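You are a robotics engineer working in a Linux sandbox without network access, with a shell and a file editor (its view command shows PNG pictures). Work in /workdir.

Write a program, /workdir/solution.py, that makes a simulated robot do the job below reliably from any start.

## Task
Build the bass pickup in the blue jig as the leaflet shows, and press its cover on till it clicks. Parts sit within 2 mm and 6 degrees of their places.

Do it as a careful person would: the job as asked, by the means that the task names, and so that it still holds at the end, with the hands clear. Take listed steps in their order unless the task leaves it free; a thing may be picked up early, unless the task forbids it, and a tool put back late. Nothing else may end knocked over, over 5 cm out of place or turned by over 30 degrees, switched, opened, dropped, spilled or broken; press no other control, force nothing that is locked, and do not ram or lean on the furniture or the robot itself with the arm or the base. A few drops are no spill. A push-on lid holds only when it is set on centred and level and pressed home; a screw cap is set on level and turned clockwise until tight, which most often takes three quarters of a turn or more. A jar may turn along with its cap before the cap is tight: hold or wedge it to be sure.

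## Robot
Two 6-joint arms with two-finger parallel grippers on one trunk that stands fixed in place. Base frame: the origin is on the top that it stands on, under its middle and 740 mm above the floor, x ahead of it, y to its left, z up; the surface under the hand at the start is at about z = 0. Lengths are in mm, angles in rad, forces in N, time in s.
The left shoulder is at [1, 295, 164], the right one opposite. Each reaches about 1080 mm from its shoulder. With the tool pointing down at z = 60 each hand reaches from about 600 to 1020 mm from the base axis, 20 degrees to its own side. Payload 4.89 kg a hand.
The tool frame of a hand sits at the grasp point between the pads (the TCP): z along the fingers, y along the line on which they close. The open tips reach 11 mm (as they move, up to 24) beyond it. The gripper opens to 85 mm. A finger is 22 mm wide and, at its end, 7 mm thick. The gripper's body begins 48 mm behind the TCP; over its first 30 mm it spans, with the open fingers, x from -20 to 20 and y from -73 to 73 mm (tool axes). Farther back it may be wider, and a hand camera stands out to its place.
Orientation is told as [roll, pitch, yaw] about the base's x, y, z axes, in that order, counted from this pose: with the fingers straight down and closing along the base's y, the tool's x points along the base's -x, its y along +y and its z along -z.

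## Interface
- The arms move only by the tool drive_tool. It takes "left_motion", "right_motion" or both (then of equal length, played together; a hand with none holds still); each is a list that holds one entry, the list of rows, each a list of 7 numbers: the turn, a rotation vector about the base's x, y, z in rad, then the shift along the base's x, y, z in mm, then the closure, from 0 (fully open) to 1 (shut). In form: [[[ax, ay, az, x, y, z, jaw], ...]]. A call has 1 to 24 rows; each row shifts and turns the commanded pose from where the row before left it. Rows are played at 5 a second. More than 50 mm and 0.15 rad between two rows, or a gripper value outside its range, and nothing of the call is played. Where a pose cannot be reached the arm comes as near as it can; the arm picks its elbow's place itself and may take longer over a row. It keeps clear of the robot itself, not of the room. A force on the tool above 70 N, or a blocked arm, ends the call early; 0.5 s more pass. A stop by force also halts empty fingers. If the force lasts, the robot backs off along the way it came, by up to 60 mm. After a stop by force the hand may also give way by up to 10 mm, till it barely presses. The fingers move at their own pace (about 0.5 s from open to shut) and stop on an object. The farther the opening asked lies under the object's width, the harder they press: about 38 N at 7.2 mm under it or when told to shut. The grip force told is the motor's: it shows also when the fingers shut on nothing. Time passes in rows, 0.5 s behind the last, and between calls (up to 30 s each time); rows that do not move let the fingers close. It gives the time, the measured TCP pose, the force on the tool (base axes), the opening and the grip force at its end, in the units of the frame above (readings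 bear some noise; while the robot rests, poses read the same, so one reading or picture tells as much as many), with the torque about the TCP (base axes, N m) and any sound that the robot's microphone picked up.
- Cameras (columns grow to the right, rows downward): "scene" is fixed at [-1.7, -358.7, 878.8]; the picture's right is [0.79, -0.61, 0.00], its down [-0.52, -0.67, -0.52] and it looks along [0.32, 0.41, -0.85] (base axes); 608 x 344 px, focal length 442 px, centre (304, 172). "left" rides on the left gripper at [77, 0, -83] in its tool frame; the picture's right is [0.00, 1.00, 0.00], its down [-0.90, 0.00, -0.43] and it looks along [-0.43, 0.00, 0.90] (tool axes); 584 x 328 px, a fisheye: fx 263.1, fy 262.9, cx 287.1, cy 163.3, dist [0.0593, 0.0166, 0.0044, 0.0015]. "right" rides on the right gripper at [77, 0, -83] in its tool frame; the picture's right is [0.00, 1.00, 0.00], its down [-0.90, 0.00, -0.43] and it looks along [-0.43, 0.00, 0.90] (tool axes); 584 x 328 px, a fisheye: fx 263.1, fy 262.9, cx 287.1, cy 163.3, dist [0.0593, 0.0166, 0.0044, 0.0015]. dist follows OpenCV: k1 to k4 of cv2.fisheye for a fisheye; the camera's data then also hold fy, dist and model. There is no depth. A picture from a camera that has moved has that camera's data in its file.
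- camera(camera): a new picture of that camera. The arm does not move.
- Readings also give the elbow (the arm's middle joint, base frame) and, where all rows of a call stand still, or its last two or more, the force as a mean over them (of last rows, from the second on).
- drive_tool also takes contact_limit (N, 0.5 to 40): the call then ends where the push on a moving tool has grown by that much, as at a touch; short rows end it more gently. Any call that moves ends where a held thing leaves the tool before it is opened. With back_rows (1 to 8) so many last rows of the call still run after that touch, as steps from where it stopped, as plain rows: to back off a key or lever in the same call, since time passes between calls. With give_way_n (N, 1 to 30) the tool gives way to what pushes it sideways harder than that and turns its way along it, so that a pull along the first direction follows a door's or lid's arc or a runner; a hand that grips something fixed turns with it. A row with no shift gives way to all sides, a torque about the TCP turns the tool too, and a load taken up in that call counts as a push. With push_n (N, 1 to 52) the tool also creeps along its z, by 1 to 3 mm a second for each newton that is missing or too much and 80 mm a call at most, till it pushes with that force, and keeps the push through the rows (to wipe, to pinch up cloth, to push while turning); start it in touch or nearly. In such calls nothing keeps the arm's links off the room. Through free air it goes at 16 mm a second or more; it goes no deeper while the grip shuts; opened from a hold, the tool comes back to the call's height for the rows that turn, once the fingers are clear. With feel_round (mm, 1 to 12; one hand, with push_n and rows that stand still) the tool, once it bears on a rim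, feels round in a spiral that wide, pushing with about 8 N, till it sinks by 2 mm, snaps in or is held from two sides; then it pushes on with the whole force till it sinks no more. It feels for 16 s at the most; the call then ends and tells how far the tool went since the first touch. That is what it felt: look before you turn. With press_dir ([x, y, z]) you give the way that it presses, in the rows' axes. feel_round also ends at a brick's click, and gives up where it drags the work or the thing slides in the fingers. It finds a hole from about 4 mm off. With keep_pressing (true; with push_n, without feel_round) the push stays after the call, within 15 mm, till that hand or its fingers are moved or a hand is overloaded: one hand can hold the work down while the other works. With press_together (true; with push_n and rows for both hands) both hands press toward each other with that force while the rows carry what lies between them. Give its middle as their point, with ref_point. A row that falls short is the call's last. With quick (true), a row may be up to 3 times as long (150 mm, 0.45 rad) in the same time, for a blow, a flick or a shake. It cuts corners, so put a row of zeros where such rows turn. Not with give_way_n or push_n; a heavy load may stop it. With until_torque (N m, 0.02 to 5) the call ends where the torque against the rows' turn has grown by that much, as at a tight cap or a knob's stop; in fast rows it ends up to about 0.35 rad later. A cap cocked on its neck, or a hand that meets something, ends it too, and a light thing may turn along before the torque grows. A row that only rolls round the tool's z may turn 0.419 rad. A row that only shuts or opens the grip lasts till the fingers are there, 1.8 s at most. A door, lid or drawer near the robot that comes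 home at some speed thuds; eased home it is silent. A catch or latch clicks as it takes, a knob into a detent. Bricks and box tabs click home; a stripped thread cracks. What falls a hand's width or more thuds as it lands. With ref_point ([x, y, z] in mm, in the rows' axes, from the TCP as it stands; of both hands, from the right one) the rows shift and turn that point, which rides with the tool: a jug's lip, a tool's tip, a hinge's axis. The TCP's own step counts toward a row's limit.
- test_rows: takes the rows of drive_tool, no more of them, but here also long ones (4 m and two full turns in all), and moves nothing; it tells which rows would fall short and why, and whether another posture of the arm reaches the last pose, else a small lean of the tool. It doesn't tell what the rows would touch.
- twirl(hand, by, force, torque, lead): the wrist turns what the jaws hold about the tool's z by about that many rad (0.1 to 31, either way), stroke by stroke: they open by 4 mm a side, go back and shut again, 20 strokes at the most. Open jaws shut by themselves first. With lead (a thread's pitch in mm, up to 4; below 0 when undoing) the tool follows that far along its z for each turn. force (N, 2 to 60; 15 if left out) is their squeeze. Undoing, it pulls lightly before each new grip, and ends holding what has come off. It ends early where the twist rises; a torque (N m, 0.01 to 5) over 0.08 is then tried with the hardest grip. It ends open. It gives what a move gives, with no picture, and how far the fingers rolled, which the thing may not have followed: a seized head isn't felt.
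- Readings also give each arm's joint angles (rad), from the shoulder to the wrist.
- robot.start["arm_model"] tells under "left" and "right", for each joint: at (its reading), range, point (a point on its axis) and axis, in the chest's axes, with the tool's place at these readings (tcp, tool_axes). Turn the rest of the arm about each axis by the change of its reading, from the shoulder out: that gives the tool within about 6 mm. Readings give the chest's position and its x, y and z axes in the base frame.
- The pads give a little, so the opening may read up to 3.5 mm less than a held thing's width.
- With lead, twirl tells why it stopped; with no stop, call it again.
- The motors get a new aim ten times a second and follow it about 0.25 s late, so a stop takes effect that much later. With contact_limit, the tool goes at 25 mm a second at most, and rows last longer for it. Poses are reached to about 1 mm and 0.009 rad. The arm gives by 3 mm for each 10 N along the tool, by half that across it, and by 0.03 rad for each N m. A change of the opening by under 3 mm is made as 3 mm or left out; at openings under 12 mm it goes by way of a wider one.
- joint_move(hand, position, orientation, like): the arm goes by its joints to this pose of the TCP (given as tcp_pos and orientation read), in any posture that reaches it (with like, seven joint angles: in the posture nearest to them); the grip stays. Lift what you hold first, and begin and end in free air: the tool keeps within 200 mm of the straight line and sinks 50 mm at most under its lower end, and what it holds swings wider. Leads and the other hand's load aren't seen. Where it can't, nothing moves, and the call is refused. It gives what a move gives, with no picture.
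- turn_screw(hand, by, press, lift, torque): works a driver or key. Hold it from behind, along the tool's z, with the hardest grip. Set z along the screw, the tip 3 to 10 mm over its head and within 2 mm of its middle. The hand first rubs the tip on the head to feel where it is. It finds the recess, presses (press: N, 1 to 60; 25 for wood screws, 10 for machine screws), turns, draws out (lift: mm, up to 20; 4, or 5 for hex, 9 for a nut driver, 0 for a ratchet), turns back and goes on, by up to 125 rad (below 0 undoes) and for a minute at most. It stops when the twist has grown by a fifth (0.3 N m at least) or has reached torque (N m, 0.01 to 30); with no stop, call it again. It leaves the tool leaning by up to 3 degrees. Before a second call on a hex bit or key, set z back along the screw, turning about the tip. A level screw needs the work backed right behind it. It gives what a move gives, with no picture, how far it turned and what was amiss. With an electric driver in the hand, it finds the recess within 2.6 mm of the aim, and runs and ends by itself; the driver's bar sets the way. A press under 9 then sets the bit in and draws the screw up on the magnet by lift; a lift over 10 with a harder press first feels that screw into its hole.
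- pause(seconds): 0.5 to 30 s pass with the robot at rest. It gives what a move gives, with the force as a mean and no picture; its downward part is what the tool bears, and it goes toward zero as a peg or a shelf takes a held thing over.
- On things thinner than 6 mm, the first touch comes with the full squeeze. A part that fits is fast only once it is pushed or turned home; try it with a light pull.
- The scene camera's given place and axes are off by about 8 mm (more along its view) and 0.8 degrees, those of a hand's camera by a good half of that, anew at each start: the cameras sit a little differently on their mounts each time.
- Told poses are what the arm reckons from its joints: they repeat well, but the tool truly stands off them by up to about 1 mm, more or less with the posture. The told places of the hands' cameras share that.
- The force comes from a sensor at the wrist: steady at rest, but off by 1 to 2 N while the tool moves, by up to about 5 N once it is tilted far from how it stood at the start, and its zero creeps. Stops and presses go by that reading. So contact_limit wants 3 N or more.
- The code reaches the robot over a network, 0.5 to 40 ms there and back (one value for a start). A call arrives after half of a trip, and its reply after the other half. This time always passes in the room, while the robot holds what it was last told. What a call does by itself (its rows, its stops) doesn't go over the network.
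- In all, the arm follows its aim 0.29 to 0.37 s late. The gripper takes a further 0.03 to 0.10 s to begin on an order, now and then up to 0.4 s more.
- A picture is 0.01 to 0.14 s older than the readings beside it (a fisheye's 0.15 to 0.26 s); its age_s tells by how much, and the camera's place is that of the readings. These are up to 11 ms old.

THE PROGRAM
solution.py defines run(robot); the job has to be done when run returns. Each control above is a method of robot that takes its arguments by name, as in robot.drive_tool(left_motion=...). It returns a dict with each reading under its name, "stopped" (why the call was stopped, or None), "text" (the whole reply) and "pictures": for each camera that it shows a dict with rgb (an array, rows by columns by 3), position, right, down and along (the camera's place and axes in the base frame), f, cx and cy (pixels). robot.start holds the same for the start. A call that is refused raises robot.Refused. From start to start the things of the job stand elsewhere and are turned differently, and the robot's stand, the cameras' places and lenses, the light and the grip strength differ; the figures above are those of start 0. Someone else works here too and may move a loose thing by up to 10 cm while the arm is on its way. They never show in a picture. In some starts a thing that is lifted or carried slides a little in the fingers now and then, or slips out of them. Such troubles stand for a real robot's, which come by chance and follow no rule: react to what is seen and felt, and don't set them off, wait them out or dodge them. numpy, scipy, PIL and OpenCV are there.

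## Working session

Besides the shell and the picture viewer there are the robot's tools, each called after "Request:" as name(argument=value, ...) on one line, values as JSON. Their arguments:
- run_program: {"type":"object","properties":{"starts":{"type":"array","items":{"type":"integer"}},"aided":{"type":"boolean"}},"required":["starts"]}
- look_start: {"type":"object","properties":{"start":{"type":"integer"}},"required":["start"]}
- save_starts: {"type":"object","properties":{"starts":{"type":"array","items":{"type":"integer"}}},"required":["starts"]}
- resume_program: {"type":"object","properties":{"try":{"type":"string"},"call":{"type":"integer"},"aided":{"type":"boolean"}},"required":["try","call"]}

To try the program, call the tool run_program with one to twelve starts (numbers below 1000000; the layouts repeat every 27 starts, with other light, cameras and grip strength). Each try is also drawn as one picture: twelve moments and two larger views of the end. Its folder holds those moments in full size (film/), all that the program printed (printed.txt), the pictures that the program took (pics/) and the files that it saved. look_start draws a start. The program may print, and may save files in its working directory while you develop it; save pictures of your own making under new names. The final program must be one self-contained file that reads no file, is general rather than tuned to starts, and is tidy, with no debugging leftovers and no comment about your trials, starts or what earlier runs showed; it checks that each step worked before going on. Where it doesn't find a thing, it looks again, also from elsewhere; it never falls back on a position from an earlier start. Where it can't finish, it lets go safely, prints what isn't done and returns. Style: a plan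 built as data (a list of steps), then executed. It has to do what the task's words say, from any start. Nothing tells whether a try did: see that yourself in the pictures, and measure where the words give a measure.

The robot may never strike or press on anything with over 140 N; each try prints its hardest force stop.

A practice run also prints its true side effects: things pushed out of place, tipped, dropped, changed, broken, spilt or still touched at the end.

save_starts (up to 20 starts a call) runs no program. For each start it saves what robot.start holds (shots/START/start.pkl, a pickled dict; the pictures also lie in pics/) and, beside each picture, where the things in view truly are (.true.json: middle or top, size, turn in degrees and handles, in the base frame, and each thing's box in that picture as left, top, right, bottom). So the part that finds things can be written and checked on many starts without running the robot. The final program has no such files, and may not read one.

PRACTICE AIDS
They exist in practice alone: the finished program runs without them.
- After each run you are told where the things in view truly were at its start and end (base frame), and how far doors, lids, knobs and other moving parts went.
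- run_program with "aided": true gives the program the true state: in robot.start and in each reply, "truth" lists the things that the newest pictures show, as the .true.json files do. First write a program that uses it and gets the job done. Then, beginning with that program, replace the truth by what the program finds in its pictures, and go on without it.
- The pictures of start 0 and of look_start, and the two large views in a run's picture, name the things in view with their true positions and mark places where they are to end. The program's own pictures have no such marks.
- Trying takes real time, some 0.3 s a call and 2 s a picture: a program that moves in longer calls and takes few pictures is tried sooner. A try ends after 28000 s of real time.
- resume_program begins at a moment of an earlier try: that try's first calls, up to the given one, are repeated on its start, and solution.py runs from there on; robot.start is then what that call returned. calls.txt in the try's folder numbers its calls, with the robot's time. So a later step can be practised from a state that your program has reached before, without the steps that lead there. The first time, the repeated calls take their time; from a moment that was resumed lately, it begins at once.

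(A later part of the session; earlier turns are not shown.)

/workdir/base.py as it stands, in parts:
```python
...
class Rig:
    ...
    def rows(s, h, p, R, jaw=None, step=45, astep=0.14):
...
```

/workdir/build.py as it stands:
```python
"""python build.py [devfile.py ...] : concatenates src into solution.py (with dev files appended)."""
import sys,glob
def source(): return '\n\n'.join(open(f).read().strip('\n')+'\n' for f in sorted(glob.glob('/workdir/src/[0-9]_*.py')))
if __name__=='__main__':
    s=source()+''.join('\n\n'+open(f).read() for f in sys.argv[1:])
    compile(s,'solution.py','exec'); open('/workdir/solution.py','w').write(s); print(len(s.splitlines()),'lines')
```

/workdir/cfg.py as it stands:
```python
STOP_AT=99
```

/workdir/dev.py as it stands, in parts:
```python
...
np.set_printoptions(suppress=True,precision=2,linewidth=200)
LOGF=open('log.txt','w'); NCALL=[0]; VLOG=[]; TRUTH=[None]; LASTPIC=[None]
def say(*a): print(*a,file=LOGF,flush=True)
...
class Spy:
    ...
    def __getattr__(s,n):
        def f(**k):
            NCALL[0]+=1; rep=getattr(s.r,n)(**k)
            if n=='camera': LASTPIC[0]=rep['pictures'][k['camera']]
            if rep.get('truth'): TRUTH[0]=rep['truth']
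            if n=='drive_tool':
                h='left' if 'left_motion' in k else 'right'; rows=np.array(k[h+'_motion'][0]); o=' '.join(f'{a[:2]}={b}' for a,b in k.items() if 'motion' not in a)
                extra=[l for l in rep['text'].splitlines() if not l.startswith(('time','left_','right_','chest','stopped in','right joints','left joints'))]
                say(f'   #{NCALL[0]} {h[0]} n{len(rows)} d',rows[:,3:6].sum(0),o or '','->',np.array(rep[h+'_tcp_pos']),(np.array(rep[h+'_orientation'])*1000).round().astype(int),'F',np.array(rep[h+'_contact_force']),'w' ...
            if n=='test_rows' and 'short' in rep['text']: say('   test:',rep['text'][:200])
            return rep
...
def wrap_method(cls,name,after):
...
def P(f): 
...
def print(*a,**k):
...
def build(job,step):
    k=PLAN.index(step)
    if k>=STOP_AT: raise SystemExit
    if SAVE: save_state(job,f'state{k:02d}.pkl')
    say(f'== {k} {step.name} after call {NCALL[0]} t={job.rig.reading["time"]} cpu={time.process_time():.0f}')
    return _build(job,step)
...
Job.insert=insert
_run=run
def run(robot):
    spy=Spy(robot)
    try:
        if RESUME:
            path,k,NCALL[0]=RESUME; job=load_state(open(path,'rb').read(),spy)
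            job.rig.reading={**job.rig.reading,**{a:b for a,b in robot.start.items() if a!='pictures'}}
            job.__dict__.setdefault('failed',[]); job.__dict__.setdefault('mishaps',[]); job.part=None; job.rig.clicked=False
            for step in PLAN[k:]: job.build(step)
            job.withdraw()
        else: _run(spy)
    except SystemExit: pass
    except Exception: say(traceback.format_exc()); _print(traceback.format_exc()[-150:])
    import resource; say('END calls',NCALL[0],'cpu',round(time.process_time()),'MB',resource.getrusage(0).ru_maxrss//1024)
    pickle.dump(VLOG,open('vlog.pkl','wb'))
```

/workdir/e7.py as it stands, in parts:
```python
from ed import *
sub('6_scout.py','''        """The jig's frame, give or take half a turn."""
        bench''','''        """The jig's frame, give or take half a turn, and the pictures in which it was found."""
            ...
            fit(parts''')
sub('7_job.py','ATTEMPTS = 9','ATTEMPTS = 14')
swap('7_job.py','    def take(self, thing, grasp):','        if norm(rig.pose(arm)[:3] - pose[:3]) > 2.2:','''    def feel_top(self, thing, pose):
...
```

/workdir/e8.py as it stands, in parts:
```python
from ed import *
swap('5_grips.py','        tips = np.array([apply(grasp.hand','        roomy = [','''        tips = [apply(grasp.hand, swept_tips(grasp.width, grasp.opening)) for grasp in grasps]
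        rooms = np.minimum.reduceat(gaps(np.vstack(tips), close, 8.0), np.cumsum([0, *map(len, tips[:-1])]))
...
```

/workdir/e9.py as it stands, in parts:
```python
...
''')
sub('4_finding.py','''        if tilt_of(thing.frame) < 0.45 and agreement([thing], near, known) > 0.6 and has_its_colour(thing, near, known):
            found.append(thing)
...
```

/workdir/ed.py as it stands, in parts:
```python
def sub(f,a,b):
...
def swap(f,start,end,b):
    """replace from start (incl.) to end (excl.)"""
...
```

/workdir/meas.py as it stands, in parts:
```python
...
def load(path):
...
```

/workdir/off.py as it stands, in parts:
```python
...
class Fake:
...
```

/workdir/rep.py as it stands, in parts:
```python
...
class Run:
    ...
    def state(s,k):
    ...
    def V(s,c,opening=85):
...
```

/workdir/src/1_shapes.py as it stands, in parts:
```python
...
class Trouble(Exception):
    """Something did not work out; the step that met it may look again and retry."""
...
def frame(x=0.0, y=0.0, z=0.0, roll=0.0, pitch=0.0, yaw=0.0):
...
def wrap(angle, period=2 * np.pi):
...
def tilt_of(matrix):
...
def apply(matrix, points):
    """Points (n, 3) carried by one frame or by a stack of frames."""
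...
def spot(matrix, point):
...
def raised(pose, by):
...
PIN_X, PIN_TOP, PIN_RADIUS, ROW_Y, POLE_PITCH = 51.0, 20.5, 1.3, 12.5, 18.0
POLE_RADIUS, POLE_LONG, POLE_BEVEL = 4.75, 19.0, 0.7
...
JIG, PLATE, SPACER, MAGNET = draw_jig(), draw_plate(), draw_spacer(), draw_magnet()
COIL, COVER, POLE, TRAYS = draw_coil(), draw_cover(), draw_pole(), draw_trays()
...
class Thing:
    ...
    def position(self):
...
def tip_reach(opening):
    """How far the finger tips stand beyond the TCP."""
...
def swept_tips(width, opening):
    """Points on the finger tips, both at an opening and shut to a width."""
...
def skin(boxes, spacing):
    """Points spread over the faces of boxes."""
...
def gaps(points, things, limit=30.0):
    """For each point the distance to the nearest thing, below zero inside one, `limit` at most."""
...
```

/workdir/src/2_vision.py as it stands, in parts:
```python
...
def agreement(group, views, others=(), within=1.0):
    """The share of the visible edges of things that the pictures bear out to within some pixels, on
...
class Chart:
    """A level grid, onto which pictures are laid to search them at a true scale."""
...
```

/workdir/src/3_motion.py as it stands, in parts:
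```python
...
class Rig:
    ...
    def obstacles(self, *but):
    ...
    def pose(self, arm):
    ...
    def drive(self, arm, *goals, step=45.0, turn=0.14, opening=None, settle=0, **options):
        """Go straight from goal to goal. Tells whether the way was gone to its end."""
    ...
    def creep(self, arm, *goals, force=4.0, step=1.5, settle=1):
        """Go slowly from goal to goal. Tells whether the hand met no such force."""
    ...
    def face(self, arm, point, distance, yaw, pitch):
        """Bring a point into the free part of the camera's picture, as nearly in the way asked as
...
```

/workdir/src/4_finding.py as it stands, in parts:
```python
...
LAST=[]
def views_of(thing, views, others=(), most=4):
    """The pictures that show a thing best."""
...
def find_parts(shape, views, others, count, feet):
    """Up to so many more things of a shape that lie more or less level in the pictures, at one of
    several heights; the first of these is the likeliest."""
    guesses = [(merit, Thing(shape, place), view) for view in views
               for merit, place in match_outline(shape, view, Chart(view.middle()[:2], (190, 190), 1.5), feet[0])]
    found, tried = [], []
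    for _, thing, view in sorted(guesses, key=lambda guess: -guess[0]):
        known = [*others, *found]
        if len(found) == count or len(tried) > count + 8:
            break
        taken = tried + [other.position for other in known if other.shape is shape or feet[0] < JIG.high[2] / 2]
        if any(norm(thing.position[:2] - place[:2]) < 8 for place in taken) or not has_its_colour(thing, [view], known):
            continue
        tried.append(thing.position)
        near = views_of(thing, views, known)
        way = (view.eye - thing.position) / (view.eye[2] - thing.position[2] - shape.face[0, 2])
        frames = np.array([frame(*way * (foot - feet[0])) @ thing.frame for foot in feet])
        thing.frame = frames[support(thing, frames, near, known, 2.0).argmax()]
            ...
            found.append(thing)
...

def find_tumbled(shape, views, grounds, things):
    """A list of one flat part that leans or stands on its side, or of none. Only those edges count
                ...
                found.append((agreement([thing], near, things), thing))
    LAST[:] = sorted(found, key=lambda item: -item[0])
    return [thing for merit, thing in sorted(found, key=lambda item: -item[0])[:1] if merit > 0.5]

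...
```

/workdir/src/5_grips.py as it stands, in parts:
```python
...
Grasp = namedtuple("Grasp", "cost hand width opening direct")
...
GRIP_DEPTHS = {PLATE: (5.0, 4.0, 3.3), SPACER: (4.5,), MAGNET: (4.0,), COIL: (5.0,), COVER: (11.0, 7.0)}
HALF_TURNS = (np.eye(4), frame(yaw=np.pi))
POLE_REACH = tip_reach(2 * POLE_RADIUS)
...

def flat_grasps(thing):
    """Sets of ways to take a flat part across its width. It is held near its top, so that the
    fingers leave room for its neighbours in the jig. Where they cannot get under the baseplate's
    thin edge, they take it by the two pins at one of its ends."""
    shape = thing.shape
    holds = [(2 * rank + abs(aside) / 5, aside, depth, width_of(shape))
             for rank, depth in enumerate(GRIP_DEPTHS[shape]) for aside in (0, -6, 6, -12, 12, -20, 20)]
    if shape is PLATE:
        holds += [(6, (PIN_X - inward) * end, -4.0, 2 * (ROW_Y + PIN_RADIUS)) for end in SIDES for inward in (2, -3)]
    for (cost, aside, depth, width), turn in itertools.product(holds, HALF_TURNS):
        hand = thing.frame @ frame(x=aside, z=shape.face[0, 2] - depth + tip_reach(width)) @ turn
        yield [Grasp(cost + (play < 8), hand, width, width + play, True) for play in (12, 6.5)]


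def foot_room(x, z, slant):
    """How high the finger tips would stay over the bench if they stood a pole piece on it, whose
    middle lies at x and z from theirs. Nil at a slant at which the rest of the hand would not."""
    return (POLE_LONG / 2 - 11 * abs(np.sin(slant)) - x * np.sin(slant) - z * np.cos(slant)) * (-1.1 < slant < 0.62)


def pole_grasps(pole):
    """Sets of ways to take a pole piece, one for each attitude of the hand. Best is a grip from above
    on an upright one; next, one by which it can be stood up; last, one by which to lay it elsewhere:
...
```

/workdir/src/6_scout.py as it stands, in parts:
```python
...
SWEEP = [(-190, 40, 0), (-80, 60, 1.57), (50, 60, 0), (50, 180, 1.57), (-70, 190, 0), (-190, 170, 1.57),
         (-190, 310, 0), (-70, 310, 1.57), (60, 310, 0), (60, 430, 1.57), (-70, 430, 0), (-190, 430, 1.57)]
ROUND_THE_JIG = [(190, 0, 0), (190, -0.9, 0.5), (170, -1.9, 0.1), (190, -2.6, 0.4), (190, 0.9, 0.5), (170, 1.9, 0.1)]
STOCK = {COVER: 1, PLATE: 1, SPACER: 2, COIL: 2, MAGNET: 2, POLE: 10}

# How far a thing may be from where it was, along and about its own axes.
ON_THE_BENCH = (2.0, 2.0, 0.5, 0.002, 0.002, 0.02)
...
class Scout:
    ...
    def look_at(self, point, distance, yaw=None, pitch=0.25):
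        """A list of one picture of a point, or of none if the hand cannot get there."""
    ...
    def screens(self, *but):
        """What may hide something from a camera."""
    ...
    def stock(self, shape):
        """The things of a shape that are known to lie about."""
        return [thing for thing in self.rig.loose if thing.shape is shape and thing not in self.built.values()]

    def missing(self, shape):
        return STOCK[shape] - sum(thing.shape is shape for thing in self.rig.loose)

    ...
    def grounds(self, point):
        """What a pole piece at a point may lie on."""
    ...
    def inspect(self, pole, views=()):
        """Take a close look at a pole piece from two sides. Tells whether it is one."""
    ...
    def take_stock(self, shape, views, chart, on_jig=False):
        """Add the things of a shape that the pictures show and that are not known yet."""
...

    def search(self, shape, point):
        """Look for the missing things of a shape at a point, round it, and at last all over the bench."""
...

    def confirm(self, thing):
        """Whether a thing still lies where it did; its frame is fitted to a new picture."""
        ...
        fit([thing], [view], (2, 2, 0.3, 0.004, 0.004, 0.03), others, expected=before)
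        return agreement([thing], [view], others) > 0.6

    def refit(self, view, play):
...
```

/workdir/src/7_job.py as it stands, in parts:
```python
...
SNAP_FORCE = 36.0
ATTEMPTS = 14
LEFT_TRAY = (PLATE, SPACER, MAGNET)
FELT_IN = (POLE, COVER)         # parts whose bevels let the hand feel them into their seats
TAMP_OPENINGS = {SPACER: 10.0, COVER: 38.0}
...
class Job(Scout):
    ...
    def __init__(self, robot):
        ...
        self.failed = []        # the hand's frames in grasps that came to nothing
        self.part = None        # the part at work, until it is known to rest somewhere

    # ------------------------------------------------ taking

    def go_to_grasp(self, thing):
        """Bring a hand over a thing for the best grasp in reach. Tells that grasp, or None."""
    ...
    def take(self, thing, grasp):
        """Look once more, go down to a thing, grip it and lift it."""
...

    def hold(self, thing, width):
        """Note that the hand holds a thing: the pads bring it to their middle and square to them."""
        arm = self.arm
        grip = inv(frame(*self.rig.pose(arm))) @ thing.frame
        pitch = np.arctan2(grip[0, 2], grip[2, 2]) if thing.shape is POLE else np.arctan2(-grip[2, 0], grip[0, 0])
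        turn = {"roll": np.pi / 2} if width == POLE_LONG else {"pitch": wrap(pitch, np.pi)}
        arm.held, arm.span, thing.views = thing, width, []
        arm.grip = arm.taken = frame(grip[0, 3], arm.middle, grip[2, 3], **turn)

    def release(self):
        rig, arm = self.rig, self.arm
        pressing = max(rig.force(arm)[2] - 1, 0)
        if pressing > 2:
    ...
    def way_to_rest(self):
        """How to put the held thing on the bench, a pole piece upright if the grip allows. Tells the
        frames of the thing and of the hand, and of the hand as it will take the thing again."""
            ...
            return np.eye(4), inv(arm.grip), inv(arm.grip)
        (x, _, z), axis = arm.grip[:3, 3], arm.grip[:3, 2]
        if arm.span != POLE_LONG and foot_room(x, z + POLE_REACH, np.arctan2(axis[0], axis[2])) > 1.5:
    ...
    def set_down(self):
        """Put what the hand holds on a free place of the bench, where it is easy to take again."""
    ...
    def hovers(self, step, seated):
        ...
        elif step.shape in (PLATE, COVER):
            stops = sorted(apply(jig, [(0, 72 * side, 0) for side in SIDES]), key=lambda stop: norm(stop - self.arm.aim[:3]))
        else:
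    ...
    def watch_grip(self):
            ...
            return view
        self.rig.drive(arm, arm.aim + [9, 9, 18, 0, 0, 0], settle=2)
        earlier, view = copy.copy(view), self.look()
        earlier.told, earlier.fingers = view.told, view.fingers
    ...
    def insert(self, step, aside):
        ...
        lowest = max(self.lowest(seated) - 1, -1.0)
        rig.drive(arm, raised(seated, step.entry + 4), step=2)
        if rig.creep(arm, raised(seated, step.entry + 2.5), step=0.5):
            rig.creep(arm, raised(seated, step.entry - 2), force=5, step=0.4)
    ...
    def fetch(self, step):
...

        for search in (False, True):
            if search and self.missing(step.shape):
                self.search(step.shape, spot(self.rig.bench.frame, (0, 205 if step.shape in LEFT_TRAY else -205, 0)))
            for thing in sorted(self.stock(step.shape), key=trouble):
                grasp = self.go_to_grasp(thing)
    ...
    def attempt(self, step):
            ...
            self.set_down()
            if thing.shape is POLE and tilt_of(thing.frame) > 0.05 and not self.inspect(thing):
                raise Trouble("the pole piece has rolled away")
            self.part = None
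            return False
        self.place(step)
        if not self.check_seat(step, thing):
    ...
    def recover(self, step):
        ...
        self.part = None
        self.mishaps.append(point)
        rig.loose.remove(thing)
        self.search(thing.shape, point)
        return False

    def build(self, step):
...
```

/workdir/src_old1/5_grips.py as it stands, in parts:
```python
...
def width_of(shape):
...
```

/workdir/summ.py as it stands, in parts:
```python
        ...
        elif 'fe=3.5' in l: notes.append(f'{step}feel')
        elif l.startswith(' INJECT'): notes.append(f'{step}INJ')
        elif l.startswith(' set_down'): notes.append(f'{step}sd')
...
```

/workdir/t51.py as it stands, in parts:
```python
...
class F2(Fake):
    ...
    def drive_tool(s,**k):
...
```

```bash
cd /workdir && cat > e10.py <<'EOF'
from ed import *
# finding
sub('4_finding.py',"LAST=[]\n","")
sub('4_finding.py',"    LAST[:] = sorted(found, key=lambda item: -item[0])\n","")
sub('4_finding.py',"if other.shape is shape or feet[0]","if other.shape.kind is shape or feet[0]")
# grips
swap('5_grips.py','def flat_grasps','def foot_room','''def flat_grasps(thing):
    """Sets of ways to take a flat part across its width. It is held near its top, so that the
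    fingers leave room for its neighbours in the jig. Where they cannot get under the baseplate's
    thin edge, they take it by the two pins at one of its ends. A part that stands on its side is
    taken across its thickness."""
    kind, roll = thing.shape.kind, np.arctan2(thing.frame[2, 1], thing.frame[2, 2])
    top, wide, holds = kind.face[0, 2], width_of(kind), []
    if abs(roll) < 0.95:
        holds += [(2 * rank + abs(aside) / 5, frame(x=aside, z=top - depth), wide, abs(aside) <= 20)
                  for rank, depth in enumerate(GRIP_DEPTHS[kind]) for aside in ASIDES]
    if kind is PLATE:
        holds += [(6, frame(x=(PIN_X - inward) * end, z=top + 4), 2 * (ROW_Y + PIN_RADIUS), True)
                  for end in SIDES for inward in (2, -3)]
    elif abs(roll) > 0.6:
        flank = frame(z=top / 2, roll=-np.sign(roll) * np.pi / 2)
        holds += [(8 + abs(aside) / 5, flank @ frame(x=aside, z=wide / 2 - 6), top, False) for aside in ASIDES]
    for (cost, tips, width, direct), turn in itertools.product(holds, HALF_TURNS):
        hand = thing.frame @ tips @ frame(z=tip_reach(width)) @ turn
        yield [Grasp(cost + (play < 8), hand, width, width + play, direct and thing.shape is kind) for play in (12, 6.5)]


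''')
sub('5_grips.py',"HALF_TURNS = (","ASIDES = (0, -6, 6, -12, 12, -20, 20, -32, 32)      # how far from its middle a flat part may be taken\nHALF_TURNS = (")
# scout
sub('6_scout.py',"if thing.shape is shape and thing not in self.built.values()]","if thing.shape.kind is shape and thing not in self.built.values()]")
sub('6_scout.py',"sum(thing.shape is shape for thing","sum(thing.shape.kind is shape for thing")
swap('6_scout.py','    def search(self','    def confirm','''    def seek(self, shape, views, chart, on_jig=False):
        """Take stock when a flat part may have fallen, and so may lean or stand on its side."""
        loose, count = self.rig.loose, len(self.rig.loose)
        for high in sorted({False, on_jig}):
            if self.missing(shape):
                self.take_stock(shape, views, chart, high)
        if shape is not POLE:
            doubtful = [thing for thing in loose[count:]
                        if agreement([thing], views_of(thing, views), self.screens(thing)) < 0.8][-1:]
            if doubtful or self.missing(shape):
                for thing in find_tumbled(shape, views, self.grounds(self.built["jig"].position), self.screens(*doubtful)):
                    if not doubtful or tilt_of(thing.frame) > 0.06:
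                        loose[:] = [other for other in loose if other not in doubtful] + [thing]

    def search(self, shape, point):
        """Look for the missing things of a shape at a point, round it, and at last all over the bench."""
        views, (x0, y0, _), bench = [], point, self.rig.bench.frame
        on_jig = len(self.grounds([x0, y0, 0])) > 1
        for reach, stops in ((50, [(-30, 0, 0), (20, 35, 1.57), (20, -35, -1.57)]),
                             (170, [(90, 0, 0), (0, -90, -1.57), (-90, 0, 0), (0, 90, 1.57)])):
            views += [view for x, y, yaw in stops for view in self.look_at([x0 + x, y0 + y, 8 + 22 * on_jig], 190, yaw)]
            self.seek(shape, views, Chart((x0, y0), (reach, reach), 2), on_jig)
            if not self.missing(shape):
                return
        for side in sorted(SIDES, key=lambda side: -side * (y0 - bench[1, 3])):
            views = [view for x, y, yaw in SWEEP for view in self.look_at(spot(bench, (x, y * side, 0)), 230, yaw * side)]
            self.seek(shape, views, Chart(spot(bench, (-50, 240 * side, 0))[:2], (290, 300), 2))
            if not self.missing(shape):
                return

    def relocate(self, thing):
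        """Forget where a thing was, and search for it from there."""
        self.rig.loose.remove(thing)
        self.search(thing.shape.kind, thing.position)

    def review(self, shape):
        """When no thing of a shape can be taken: make sure of the pole pieces in the way, which may
        have been knocked elsewhere, and search for those things that are missing."""
        for pole in self.stock(POLE):
            if gaps(pole.position[None], self.stock(shape))[0] < 25 and not self.inspect(pole):
                self.rig.loose.remove(pole)
        if self.missing(shape):
            self.search(shape, spot(self.rig.bench.frame, (0, 205 if shape in LEFT_TRAY else -205, 0)))

''')
sub('6_scout.py',"        return agreement([thing], [view], others) > 0.6\n","        return agreement([thing], [view], others) > (0.6 if thing.shape is thing.shape.kind else 0.4)\n")
sub('6_scout.py',"COIL: 2, MAGNET: 2, POLE: 10}\n","COIL: 2, MAGNET: 2, POLE: 10}\nLEFT_TRAY = (PLATE, SPACER, MAGNET)\n")
sub('7_job.py',"LEFT_TRAY = (PLATE, SPACER, MAGNET)\n","")
# job
swap('7_job.py','    def hold(self','    def release','''    def hold(self, thing, width):
        """Note that the hand holds a thing: the pads bring it to their middle and square to them."""
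        arm = self.arm
        grip = inv(frame(*self.rig.pose(arm))) @ thing.frame
        if thing.shape is POLE or abs(grip[2, 1]) < 0.7:
            pitch = np.arctan2(grip[0, 2], grip[2, 2]) if thing.shape is POLE else np.arctan2(-grip[2, 0], grip[0, 0])
            turn = {"roll": np.pi / 2} if width == POLE_LONG else {"pitch": wrap(pitch, np.pi)}
            grip, thing.shape = frame(grip[0, 3], arm.middle, grip[2, 3], **turn), thing.shape.kind
        arm.held, arm.span, thing.views = thing, width, []
        arm.grip = arm.taken = grip

''')
swap('7_job.py','        """How to put the held thing on the bench','        (x, _, z), axis','''        """How to put the held thing on the bench: a pole piece upright if the grip allows, a part
        that is held on its side so that it topples onto its underside. Tells the frames of the thing
        and of the hand, and of the hand as it will take the thing again."""
        arm, shape = self.arm, self.arm.held.shape
        if shape is not POLE:
            roll = 0 if shape is shape.kind else np.sign(arm.grip[2, 1]) * TOPPLING
            rest = frame(z=width_of(shape) / 2 * abs(np.sin(roll)), roll=roll)
            return rest, rest @ inv(arm.grip), frame(z=shape.face[0, 2] + 16)
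''')
sub('7_job.py',"ATTEMPTS = 14\n","ATTEMPTS = 14\nTOPPLING = 0.95         # let go at this roll, a flat part falls onto its underside\n")
sub('7_job.py',"apply(jig, [(0, 72 * side, 0)","apply(jig, [(0, 84 * side, 0)")
sub('7_job.py',"        self.rig.drive(arm, arm.aim + [9, 9, 18, 0, 0, 0], settle=2)\n","        self.rig.drive(arm, raised(arm.aim, 18), arm.aim + [9, 9, 18, 0, 0, 0], settle=2)\n")
sub('7_job.py',"        rig.drive(arm, raised(seated, step.entry + 4), step=2)\n","""        above = raised(seated, max(arm.aim[2] - seated[2], step.entry + 4))
        rig.creep(arm, above, raised(seated, step.entry + 4), force=10, step=2, settle=0)
""")
swap('7_job.py','        for search in (False, True):','            for thing in sorted(self.stock','''        for anew in (False, True):
            if anew:
                self.review(step.shape)
''')
sub('7_job.py','''            if thing.shape is POLE and tilt_of(thing.frame) > 0.05 and not self.inspect(thing):
                raise Trouble("the pole piece has rolled away")
            self.part = None
            return False
''','''            self.part = None
            if tilt_of(thing.frame) > 0.05 and not (thing.shape is POLE and self.inspect(thing)):
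                self.relocate(thing)
            return False
''')
sub('7_job.py','''        self.mishaps.append(point)
        rig.loose.remove(thing)
        self.search(thing.shape, point)
        return False
''','''        self.mishaps.append(point)
        thing.frame = frame(*point)
        self.relocate(thing)
        return False
''')
EOF
python e10.py && python build.py dev.py cfg.py && cat offrun.py | head -60
```

```text
2156 lines
from off import *
SH.update({'pole piece':POLE})
def load_v(folder):
    """views of a dev run with the things as the program believed them"""
    L=pickle.load(open(folder+'/vlog.pkl','rb'))
    st=pickle.load(open('shots/0/start.pkl','rb'))
    st['pictures']={c:load_pic(f'{folder}/pics/000_{c}.png') for c in('left','right','scene')} if glob.glob(folder+'/pics/000_left.png') else st['pictures']
    return L,st
def view_of(folder,e,rig):
    if 'pic' in e:
        arm=copy.copy(rig.arms[e['arm']]); arm.mount=e['mount']; p=dict(e['pic']); p['rgb']=cv2.imdecode(p['rgb'],1); v=View(p,arm,e['opening'])
        T=[Thing(SH[n],f) for n,f,h,b in e['things']]
        for t,(n,f,h,b) in zip(T,e['things']): t.held,t.built=h,b
        return v,T
    cams=[int(l.split()[0]) for l in open(folder+'/calls.txt') if 'camera' in l]
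    f=[x for x in sorted(glob.glob(folder+'/pics/*.png')) if '/000_' not in x][cams.index(e['call'])]
    arm=copy.copy(rig.arms[e['arm']]); arm.mount=e['mount']
    v=View(load_pic(f),arm,e['opening'])
    T=[Thing(SH[n],f) for n,f,h,b in e['things']]
    for t,(n,f,h,b) in zip(T,e['things']): t.held,t.built=h,b
    return v,T
def P(f): return np.r_[f[:3,3],np.degrees(Rotation.from_matrix(f[:3,:3]).as_euler('xyz'))]
```

```bash
cd /workdir && cat > e11.py <<'EOF'
from ed import *
sub('6_scout.py','''    def relocate(self, thing):
        """Forget where a thing was, and search for it from there."""
        self.rig.loose.remove(thing)
        self.search(thing.shape.kind, thing.position)
''','''    def relocate(self, thing, point):
        """Forget where a thing was, and search for it from a point."""
        self.rig.loose.remove(thing)
        self.search(thing.shape.kind, point)
''')
sub('7_job.py',"        thing.frame = frame(*point)\n        self.relocate(thing)\n","        self.relocate(thing, point)\n")
sub('7_job.py',"                self.relocate(thing)\n","                self.relocate(thing, thing.position)\n")
s=open('dev.py').read()
s=s.replace('''            NCALL[0]+=1; rep=getattr(s.r,n)(**k)
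''','''            let_go=False
            if n=='drive_tool' and ARMED and ARMED[0].arm.held:
                key=ARMED[0].arm.name+'_motion'; rows=[list(r) for r in k[key][0]]
                if ARMED[1]<0.2*len(rows)+0.3 and 'push_n' not in k:
                    r=min(int(ARMED[1]/0.2),len(rows)-1); jaw=rows[0][6]; rows=rows[:r+3]
                    for row in rows[r:]: row[6]=max(jaw-18/85,0)
                    k={key:[rows]}; let_go=True; say(' DROP at row',r); ARMED.clear()
                else: ARMED[1]-=0.2*len(rows)+0.5
            elif n=='drive_tool': ARMED.clear()
            NCALL[0]+=1; rep=getattr(s.r,n)(**k)
            if let_go:
                NCALL[0]+=1; rep=dict(s.r.drive_tool(**{key:[[[0,0,0,0,0,0,jaw]]]})); rep['stopped']='it left the tool (practice)'
''')
s=s.replace("LOGF=open('log.txt','w');","ARMED=[]; STEP=[0]; LOGF=open('log.txt','w');")
s=s.replace("    if k>=STOP_AT: raise SystemExit\n","    STEP[0]=k\n    if k>=STOP_AT: raise SystemExit\n")
s=s.replace("_run=run\n",'''def a_hold(job,r,*a):
    if STEP[0] in DROP: ARMED[:]=[job,DROP.pop(STEP[0])]
wrap_method(Job,'hold',a_hold)
wrap_method(Job,'review',lambda job,r,shape: say(' review',shape.name,'missing',job.missing(shape),'poles missing',job.missing(POLE)))
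def a_seek(job,r,shape,*a):
    if shape is not POLE and job.stock(shape) and a[0]:
        t=job.stock(shape)[-1]; say(' seek',shape.name,'missing',job.missing(shape),'tumbled' if t.shape is not shape else '',P(t.frame),round(agreement([t],views_of(t,a[0]),job.screens(t)),2))
wrap_method(Job,'seek',a_seek)
DROPS=(0,0)
_run=run
''')
s=s.replace("    spy=Spy(robot)\n",'''    spy=Spy(robot)
    rnd=np.random.default_rng(int(np.asarray(robot.start['pictures']['scene']['rgb'],int).sum()))
    for k in [*rnd.choice([0,1,2,3,4,5,6,17],DROPS[0],replace=False),*rnd.choice(np.arange(7,17),DROPS[1],replace=False)]: DROP[int(k)]=round(rnd.uniform(1,6),1)
    say('DROP',DROP)
''')
open('dev.py','w').write(s)
s=open('summ.py').read()
s=s.replace("        elif l.startswith(' INJECT')","        elif l.startswith(' DROP'): notes.append(f'{step}DROP')\n        elif l.startswith((' seek',' review')): notes.append('\\n      '+l)\n        elif l.startswith(' INJECT')")
open('summ.py','w').write(s)
EOF
python e11.py && python build.py dev.py cfg.py && python t51.py 017_start101 2>&1 | tail -45
```

```text
2179 lines
    left [503.91 377.41   6.63  11.69  -0.68 140.67] hand [ 49.     0.    29.77   0.     0.   180.  ] 27.6 39.6 6.7 True
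baseplate 19 0.2
    right [347.   291.04  14.04  -0.04  -0.2   90.06] hand [  0.     0.    26.22   0.     0.   180.  ] 24.0 36.0 0.8 True
far spacer 38 0.1
    right [391.08 291.1   13.99  -0.03   0.05  90.08] hand [ 0.   -0.   26.22  0.    0.    0.  ] 24.0 36.0 0.7 True
near spacer 55 0.1
    right [306.87 291.43  14.11   0.07  -0.07  90.01] hand [-0.   0.  26.5  0.   0.  -0. ] 12.0 24.0 0.7 True
far magnet 75 0.1
    right [264.83 291.35  14.14   0.09  -0.3   90.25] hand [-0.   0.  26.5  0.   0.   0. ] 12.0 24.0 0.7 True
near magnet 95 0.1
    right [ 353.67 -119.76    7.36   -0.02   -0.12   90.05] hand [ 0.    0.   31.93 -0.    0.    0.  ] 24.0 36.0 0.7 True
far coil 112 0.1
    right [ 405.74 -119.69    7.55    0.07   -0.14   90.09] hand [ 0.    0.   31.92 -0.    0.   -0.  ] 24.0 36.0 0.7 True
near coil 129 0.1
    right [330.61 -44.73  17.5    0.     0.     0.  ] hand [ 0.   0.  28.9  0.   0.  45. ] 9.5 20.5 0.9 True
far pole piece 1 146 0.8
    right [260.11 -87.91  17.5    0.     0.     0.  ] hand [ 0.   0.  28.9  0.   0.  45. ] 9.5 20.5 0.9 True
far pole piece 2 163 0.6
    right [425.61 -24.23   9.5    0.     0.     0.  ] hand [ 0.   0.  28.9  0.   0.  45. ] 9.5 20.5 1.1 True
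far pole piece 3 180 0.8
    right [ 200.61 -153.41    9.5     0.      0.      0.  ] hand [ 0.   0.  28.9  0.   0.  67.5] 9.5 20.5 0.9 True
far pole piece 4 197 0.6
    right [ 198.29 -183.73    9.5     0.      0.      0.  ] hand [ 4.06  4.06 28.32  0.   11.46 45.  ] 9.5 20.5 2.8 True
far pole piece 5 214 0.7
    right [ 384.29 -213.23    9.5     0.      0.      0.  ] hand [ 0.   0.  28.9  0.   0.  90. ] 9.5 20.5 1.1 True
near pole piece 1 231 1.1
    right [ 234.11 -223.41    9.5     0.      0.      0.  ] hand [ 0.    5.74 28.32  0.   11.46 90.  ] 9.5 20.5 2.8 True
near pole piece 2 248 0.6
    right [ 194.94 -224.91    9.5     0.      0.      0.  ] hand [ 4.06  4.06 28.32  0.   11.46 45.  ] 9.5 20.5 2.8 True
near pole piece 3 265 0.6
    right [ 240.79 -255.56    9.5     0.      0.      0.  ] hand [ 4.06  4.06 28.32  0.   11.46 45.  ] 9.5 20.5 2.8 True
near pole piece 4 282 0.4
    right [ 123.29 -225.56    9.5     0.      0.      0.  ] hand [ 8.12  8.12 23.77 -0.   25.78 45.  ] 9.5 20.5 12.1 False
    set down
    right [ 190.1  -124.9     9.5     0.      0.     45.08] hand [ 0.    0.   28.9   0.    0.   -0.08] 9.5 20.5 0.9 True
near pole piece 5 312 0.8
    right [ 467.84 -119.67    7.97   -0.01    0.39   89.88] hand [-0.   -0.   30.55 -0.    0.   -0.  ] 56.6 63.1 3.4 True
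cover 330 0.2
```

```bash
cd /workdir && nproc && cat off.py | head -70 && cat > t56.py <<'EOF'
"""seek + grasps + set down on recorded falls, fake robot"""
from rep import *
def case(run,k,shape,calls,drop=0):
    R=Run(run); job=R.state(k); V=[R.V(c) for c in calls]; st=pickle.load(open('shots/0/start.pkl','rb'))
    for t in job.rig.loose+job.rig.room+job.rig.body:
        if not hasattr(t.shape,'kind') or t.shape.kind is None: t.shape.kind=t.shape
    job.rig.loose.remove(job.stock(shape)[drop]); job.mishaps=[]; job.failed=[]
    t0=time.time(); job.seek(shape,V,None); t=job.stock(shape)[-1]
    print(run,'tumbled',t.shape is not shape,P(t.frame),round(agreement([t],V,job.screens(t)),2),round(time.time()-t0,1))
    class F2(Fake):
        def drive_tool(s,**k):
            r=Fake.drive_tool(s,**k); n=job.arm.name; w=getattr(job,'want',0)
            if k.get(n+'_motion') and abs(r[n+'_width']-max(w-8,0))<0.01: r[n+'_width']=s.rd[n+'_width']=w
            return r
    fk=F2(st); fk.rd.update(job.rig.reading); job.rig.robot=fk; job.confirm=lambda t:True
    for a in job.rig.arms.values(): a.calibrated=True
    g=job.go_to_grasp(t)
    if g is None:
        print('no grasp; poles near',[P(p.frame) for p in job.stock(POLE) if gaps(p.position[None],[t])[0]<25]); return
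    print('grasp',round(g.cost,1),P(g.hand),g.width,g.opening,g.direct); job.want=g.width
    job.take(t,g); print('grip',P(job.arm.grip)); job.set_down(); print('down',P(t.frame),t.shape is shape,'hand',job.arm.aim.round(2))
case('016_start64',4,MAGNET,(189,192,196))
R=Run('018_start105'); j=R.state(5)
case('018_start105',5,COIL,(261,264,268),int(np.argmin([t.position[0] for t in j.stock(COIL)])))
EOF
python t56.py
```

```text
2
"""offline helpers"""
import pickle,json,glob,time,sys
import build
from PIL import Image
exec(build.source())
np.set_printoptions(suppress=True,precision=2,linewidth=160)
def load_pic(path):
    p=json.load(open(path[:-4]+'.json')); p['rgb']=np.array(Image.open(path).convert('RGB')); return p
class Fake:
    class Refused(Exception): pass
    def __init__(s,start):
        s.start=start; s.rd=dict(start); s.rd['text']=''; s.rd['stopped']=None
    def test_rows(s,**k): return {'text':''}
    def drive_tool(s,**k):
        for n in('left','right'):
            for r in k.get(n+'_motion',[[]])[0]:
                F=frame(*s.rd[n+'_tcp_pos'],*s.rd[n+'_orientation']); F[:3,3]+=r[3:6]; F[:3,:3]=Rotation.from_rotvec(r[:3]).as_matrix()@F[:3,:3]
                p=pose_of(F); s.rd[n+'_tcp_pos']=p[:3]; s.rd[n+'_orientation']=p[3:]; s.rd[n+'_width']=85*(1-r[6])
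        return dict(s.rd)
def truth(s):
    seen={}
    for c in ['scene','left','right']:
        for t in json.load(open(f'shots/{s}/pics/000_{c}.true.json'))['things']: seen[(t['name'],tuple(t['centre']))]=t
    return list(seen.values())
def load_run(folder):
    L=pickle.load(open(folder+'/log.pkl','rb')); st=L['start']
    st['pictures']={c:load_pic(f'{folder}/pics/000_{c}.png') for c in('left','right','scene')}
    rig=Rig(Fake(st)); files=[f for f in sorted(glob.glob(folder+'/pics/*.png')) if '/000_' not in f]
    views=[]
    for f,(tag,name,w) in zip(files,L['log']):
        v=View(load_pic(f),rig.arms[name],w); v.tag=tag; v.file=f; views.append(v)
    rig.set_bench(L['bench'])
    return rig,views,L
def overlay(view,things,scale=2,others=None,crop=None):
    im=cv2.resize(view.rgb.clip(0,255).astype(np.uint8),None,fx=scale,fy=scale,interpolation=cv2.INTER_CUBIC)
    for t in things:
        e,pl=visible_edges(t,view,things if others is None else others)
        if len(e):
            for p in view.project(apply(pl,e[:,:3])): cv2.circle(im,tuple(int(x) for x in np.round((p+.5)*scale-.5)),1 if scale>2 else 0,(255,0,255) if t.shape is not POLE else (0,255,0),-1)
    if crop is not None:
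        c=(view.project(np.array(crop[0],float))*scale).astype(int); h=int(crop[1]*scale)
        im=np.pad(im,((h,h),(h,h),(0,0))); c=np.clip(c,0,[im.shape[1]-2*h-1,im.shape[0]-2*h-1]); im=im[c[1]:c[1]+2*h,c[0]:c[0]+2*h]
    return im
def sheet(ims,out,cols):
    h,w=max(i.shape[0] for i in ims),max(i.shape[1] for i in ims); M=np.zeros((h*((len(ims)+cols-1)//cols),w*cols,3),np.uint8)
    for k,i in enumerate(ims): M[h*(k//cols):h*(k//cols)+i.shape[0],w*(k%cols):w*(k%cols)+i.shape[1]]=i
    Image.fromarray(M).save(out)
RUNS=['runs/007_start7']+sorted(glob.glob('runs/008_start*'))
def num(r): return int(r.split('start')[-1])
def load_cal(r):
    rig,V,L=load_run(r); m,j,t,sl=pickle.load(open('cal.pkl','rb'))[r]; rig.arms['right'].mount=m; rig.set_bench(t)
    for v,s in zip(V,sl): v.slack=s
    return rig,V,Thing(JIG,j)
SH={s.name:s for s in(JIG,PLATE,SPACER,MAGNET,COIL,COVER)}
def load_parts(r):
    rig,V,jig=load_cal(r); K=[Thing(SH[n],f) for n,f in pickle.load(open('parts.pkl','rb'))[r]]
    return rig,V,K
def true_poles(r): return [t for t in truth(num(r)%27) if 'pole' in t['name']]
016_start64 tumbled True [271.64 340.12  13.13 -87.74  -0.65  89.77] 0.78 9.6
grasp 9.1 [269.55 339.86  37.63   2.26  -0.65  89.77] 6.1 18.1 False
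grip [  0.09  -2.58 -24.51 -89.99   0.02   0.04]
down [314.96 194.71   4.88 -54.43   0.   134.95] False hand [328.57 208.16  50.09   0.62   0.     2.35]
018_start105 tumbled False [313.48  34.66   6.05  -3.09   4.86  50.81] 0.93 1.1
no grasp; poles near [array([ 311.98,   19.26,   10.6 ,    0.  ,   29.79, -105.47])]
```

```bash
cd /workdir && cat > t57.py <<'EOF'
exec(open('t56.py').read().split("case('016")[0].replace("    g=job.go_to_grasp(t)","""    print('jig',P(job.built['jig'].frame),'bench',P(job.rig.bench.frame),[(o.shape.name,P(o.frame)) for o in job.rig.loose if o is not t and gaps(apply(t.frame,skin(t.shape.boxes,6)),[o]).min()<25])
    for p in job.stock(POLE):
        if gaps(p.position[None],[t])[0]<25: job.rig.loose.remove(p)
    for gs in flat_grasps(t):
        g=gs[1]; pts=apply(g.hand,swept_tips(g.width,g.opening)); print(P(inv(t.frame)@g.hand),[(o.shape.name,round(gaps(pts,[o]).min(),1)) for o in job.rig.obstacles(t) if gaps(pts,[o]).min()<3])
    g=job.go_to_grasp(t)"""))
R=Run('018_start105'); j=R.state(5)
case('018_start105',5,COIL,(261,264,268),int(np.argmin([t.position[0] for t in j.stock(COIL)])))
EOF
python t57.py
```

```text
018_start105 tumbled False [313.48  34.66   6.05  -3.09   4.86  50.81] 0.93 1.0
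jig [278.56 138.16  -0.21   0.02   0.04  72.88] bench [314.7  134.71   0.    -0.     0.    -0.06] [('jig', array([278.56, 138.16,  -0.21,   0.02,   0.04,  72.88])), ('pole piece', array([ 311.98,   19.26,   10.6 ,    0.  ,   29.79, -105.47]))]
[ 0.    0.   31.92 -0.    0.   -0.  ] [('jig', np.float64(-5.8))]
[  0.     0.    31.92   0.     0.   180.  ] [('jig', np.float64(-5.8))]
[-6.    0.   31.92 -0.    0.   -0.  ] [('jig', np.float64(-6.7))]
[ -6.     0.    31.92   0.     0.   180.  ] [('jig', np.float64(-6.7))]
[ 6.    0.   31.92 -0.    0.   -0.  ] [('jig', np.float64(-6.3))]
[  6.     0.    31.92   0.     0.   180.  ] [('jig', np.float64(-6.3))]
[-12.     0.    31.92  -0.     0.    -0.  ] [('jig', np.float64(-4.7))]
[-12.     0.    31.92   0.     0.   180.  ] [('jig', np.float64(-4.7))]
[12.    0.   31.92 -0.    0.   -0.  ] [('jig', np.float64(-6.5))]
[ 12.     0.    31.92   0.     0.   180.  ] [('jig', np.float64(-6.5))]
[-20.    -0.    31.92  -0.     0.    -0.  ] [('jig', np.float64(2.3))]
[-20.    -0.    31.92   0.     0.   180.  ] [('jig', np.float64(2.3))]
[20.    0.   31.92 -0.    0.   -0.  ] [('jig', np.float64(-3.9))]
[ 20.     0.    31.92   0.     0.   180.  ] [('jig', np.float64(-3.9))]
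[-32.    -0.    31.92  -0.     0.    -0.  ] []
[-32.    -0.    31.92   0.     0.   180.  ] []
[32.    0.   31.92 -0.    0.   -0.  ] [('jig', np.float64(0.5))]
[ 32.     0.    31.92   0.     0.   180.  ] [('jig', np.float64(0.5))]
grasp 6.7 [301.27  22.39  39.51  -3.09   4.86  50.81] 24.0 36.0 True
grip [ 19.96   0.17 -31.98   0.     0.04   0.  ]
down [389.67 104.63   0.     0.     0.    89.94] True hand [389.82  84.65  57.97   0.    -0.     1.57]
```

```bash
cd /workdir && echo "STOP_AT=99; DROPS=(3,2)" > cfg.py && python build.py dev.py cfg.py
```

```text
2179 lines
```

Request:
run_program(starts=[113,114])

```text
start 113: the program ran to its end; ended at 1317 s after 918 calls; force stops 0; side effects: none; picture: runs/019_start113/film.png
truly, at the start (base frame, mm): blue pickup jig middle [314.0, 52.0, 17.0], turned 174.0 degrees; brass baseplate middle [460.0, 290.0, 25.0], turned -90.0 degrees; white spacer frame middle [347.0, 290.0, 18.0], turned -90.0 degrees; grey magnet bar middle [265.0, 290.0, 18.0], turned -90.0 degrees; copper-wound coil middle [353.0, -120.0, 15.0], turned -90.0 degrees; white spacer frame middle [391.0, 290.0, 18.0], turned -90.0 degrees; grey magnet bar middle [307.0, 290.0, 18.0], turned -90.0 degrees; copper-wound coil middle [405.0, -120.0, 15.0], turned -90.0 degrees; steel pole piece middle [351.0, -42.0, 18.0], turned 84.0 degrees; steel pole piece middle [375.0, -219.0, 10.0], turned -78.0 degrees; steel pole piece middle [279.0, -244.0, 10.0], turned -14.0 degrees; steel pole piece middle [199.0, -119.0, 10.0], turned -55.0 degrees; steel pole piece middle [235.0, -241.0, 10.0], turned -160.0 degrees; steel pole piece middle [485.0, -203.0, 18.0], turned 113.0 degrees; steel pole piece middle [514.0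, -205.0, 10.0], turned 169.0 degrees; steel pole piece middle [200.0, -202.0, 10.0], turned -11.0 degrees
truly, at the end (base frame, mm): blue pickup jig middle [314.0, 52.0, 17.0], turned 175.0 degrees; brass baseplate middle [315.0, 51.0, 38.0], turned -6.0 degrees; white spacer frame middle [313.0, 39.0, 34.0], turned -6.0 degrees; grey magnet bar middle [316.0, 64.0, 34.0], turned -6.0 degrees; copper-wound coil middle [313.0, 38.0, 43.0], turned -6.0 degrees; white spacer frame middle [316.0, 63.0, 34.0], turned -6.0 degrees; grey magnet bar middle [314.0, 39.0, 34.0], turned -6.0 degrees; copper-wound coil middle [316.0, 63.0, 43.0], turned -6.0 degrees; steel pole piece middle [349.0, 35.0, 46.0], turned 76.0 degrees; steel pole piece middle [352.0, 60.0, 46.0], turned 92.0 degrees; steel pole piece middle [316.0, 64.0, 46.0], turned -18.0 degrees; steel pole piece middle [314.0, 39.0, 46.0], turned -61.0 degrees; steel pole piece middle [298.0, 65.0, 46.0], turned -168.0 degrees; steel pole piece middle [334.0, 62.0, 46.0], turned -163.0 degrees; steel pole piece middle [280.0, 67.0, 46.0], turned 118.0 degrees; steel pole piece middle [278.0, 42.0, 46.0], turned -17.0 degrees
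baseplate: the baseplate slipped out of the fingers
far magnet: the magnet slipped out of the fingers
far magnet: the magnet is no longer where it was
far magnet: the magnet is no longer where it was
far pole piece 2: the pole piece slipped out of the fingers
near pole piece 1: the pole piece slipped out of the fingers
near pole piece 1: the pole piece did not go in
near pole piece 5: the pole piece is no longer where it was
near pole piece 5: the pole piece is no longer where it was
cover: the cover slipped out of the fingers
Stopped: there is no cover that a hand can take
Not done: cover

start 114: the program ran to its end; ended at 224 s after 137 calls; force stops 0; side effects: none; picture: runs/019_start114/film.png
truly, at the start (base frame, mm): blue pickup jig middle [251.0, 157.0, 17.0], turned 169.0 degrees; brass baseplate middle [410.0, 340.0, 25.0], turned -90.0 degrees; white spacer frame middle [297.0, 340.0, 18.0], turned -90.0 degrees; grey magnet bar middle [215.0, 340.0, 18.0], turned -90.0 degrees; copper-wound coil middle [303.0, -70.0, 15.0], turned -90.0 degrees; white spacer frame middle [341.0, 340.0, 18.0], turned -90.0 degrees; grey magnet bar middle [257.0, 340.0, 18.0], turned -90.0 degrees; copper-wound coil middle [355.0, -70.0, 15.0], turned -90.0 degrees; steel pole piece middle [348.0, -152.0, 18.0], turned -21.0 degrees; steel pole piece middle [183.0, -18.0, 18.0], turned 131.0 degrees; steel pole piece middle [170.0, -77.0, 10.0], turned -9.0 degrees; steel pole piece middle [170.0, -142.0, 10.0], turned 66.0 degrees; steel pole piece middle [293.0, -168.0, 10.0], turned 119.0 degrees; steel pole piece middle [352.0, 26.0, 10.0], turned -13.0 degrees; steel pole piece middle [183.0, -194.0, 10.0], turned -167.0 degrees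; steel pole piece middle [219.0, -184.0, 10.0], turned 109.0 degrees
truly, at the end (base frame, mm): blue pickup jig middle [251.0, 157.0, 17.0], turned 169.0 degrees; brass baseplate middle [250.0, 157.0, 38.0], turned -10.0 degrees; white spacer frame middle [182.0, 379.0, 18.0], turned -89.0 degrees; grey magnet bar middle [100.0, 377.0, 18.0], turned -89.0 degrees; copper-wound coil middle [212.0, -60.0, 15.0], turned -74.0 degrees; white spacer frame middle [247.0, 224.0, 3.0], turned -11.0 degrees; grey magnet bar middle [142.0, 378.0, 18.0], turned -89.0 degrees; copper-wound coil middle [262.0, -47.0, 15.0], turned -75.0 degrees; steel pole piece middle [278.0, -125.0, 18.0], turned -3.0 degrees; steel pole piece middle [81.0, -40.0, 18.0], turned 147.0 degrees; steel pole piece middle [87.0, -97.0, 10.0], turned 3.0 degrees; steel pole piece middle [105.0, -157.0, 10.0], turned 55.0 degrees; steel pole piece middle [118.0, -201.0, 10.0], turned 171.0 degrees; steel pole piece middle [319.0, 67.0, 10.0], turned -91.0 degrees; steel pole piece middle [107.0, -125.0, 18.0], turned -114.0 degrees; black pickup cover middle [320.0, -29.0, 19.0], turned -74.0 degrees
far spacer: the spacer slipped out of the fingers
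Stopped: there is no spacer that a hand can take
Not done: far spacer, near spacer, far magnet, near magnet, far coil, near coil, far pole piece 1, far pole piece 2, far pole piece 3, far pole piece 4, far pole piece 5, near pole piece 1, near pole piece 2, near pole piece 3, near pole piece 4, near pole piece 5, cover
```

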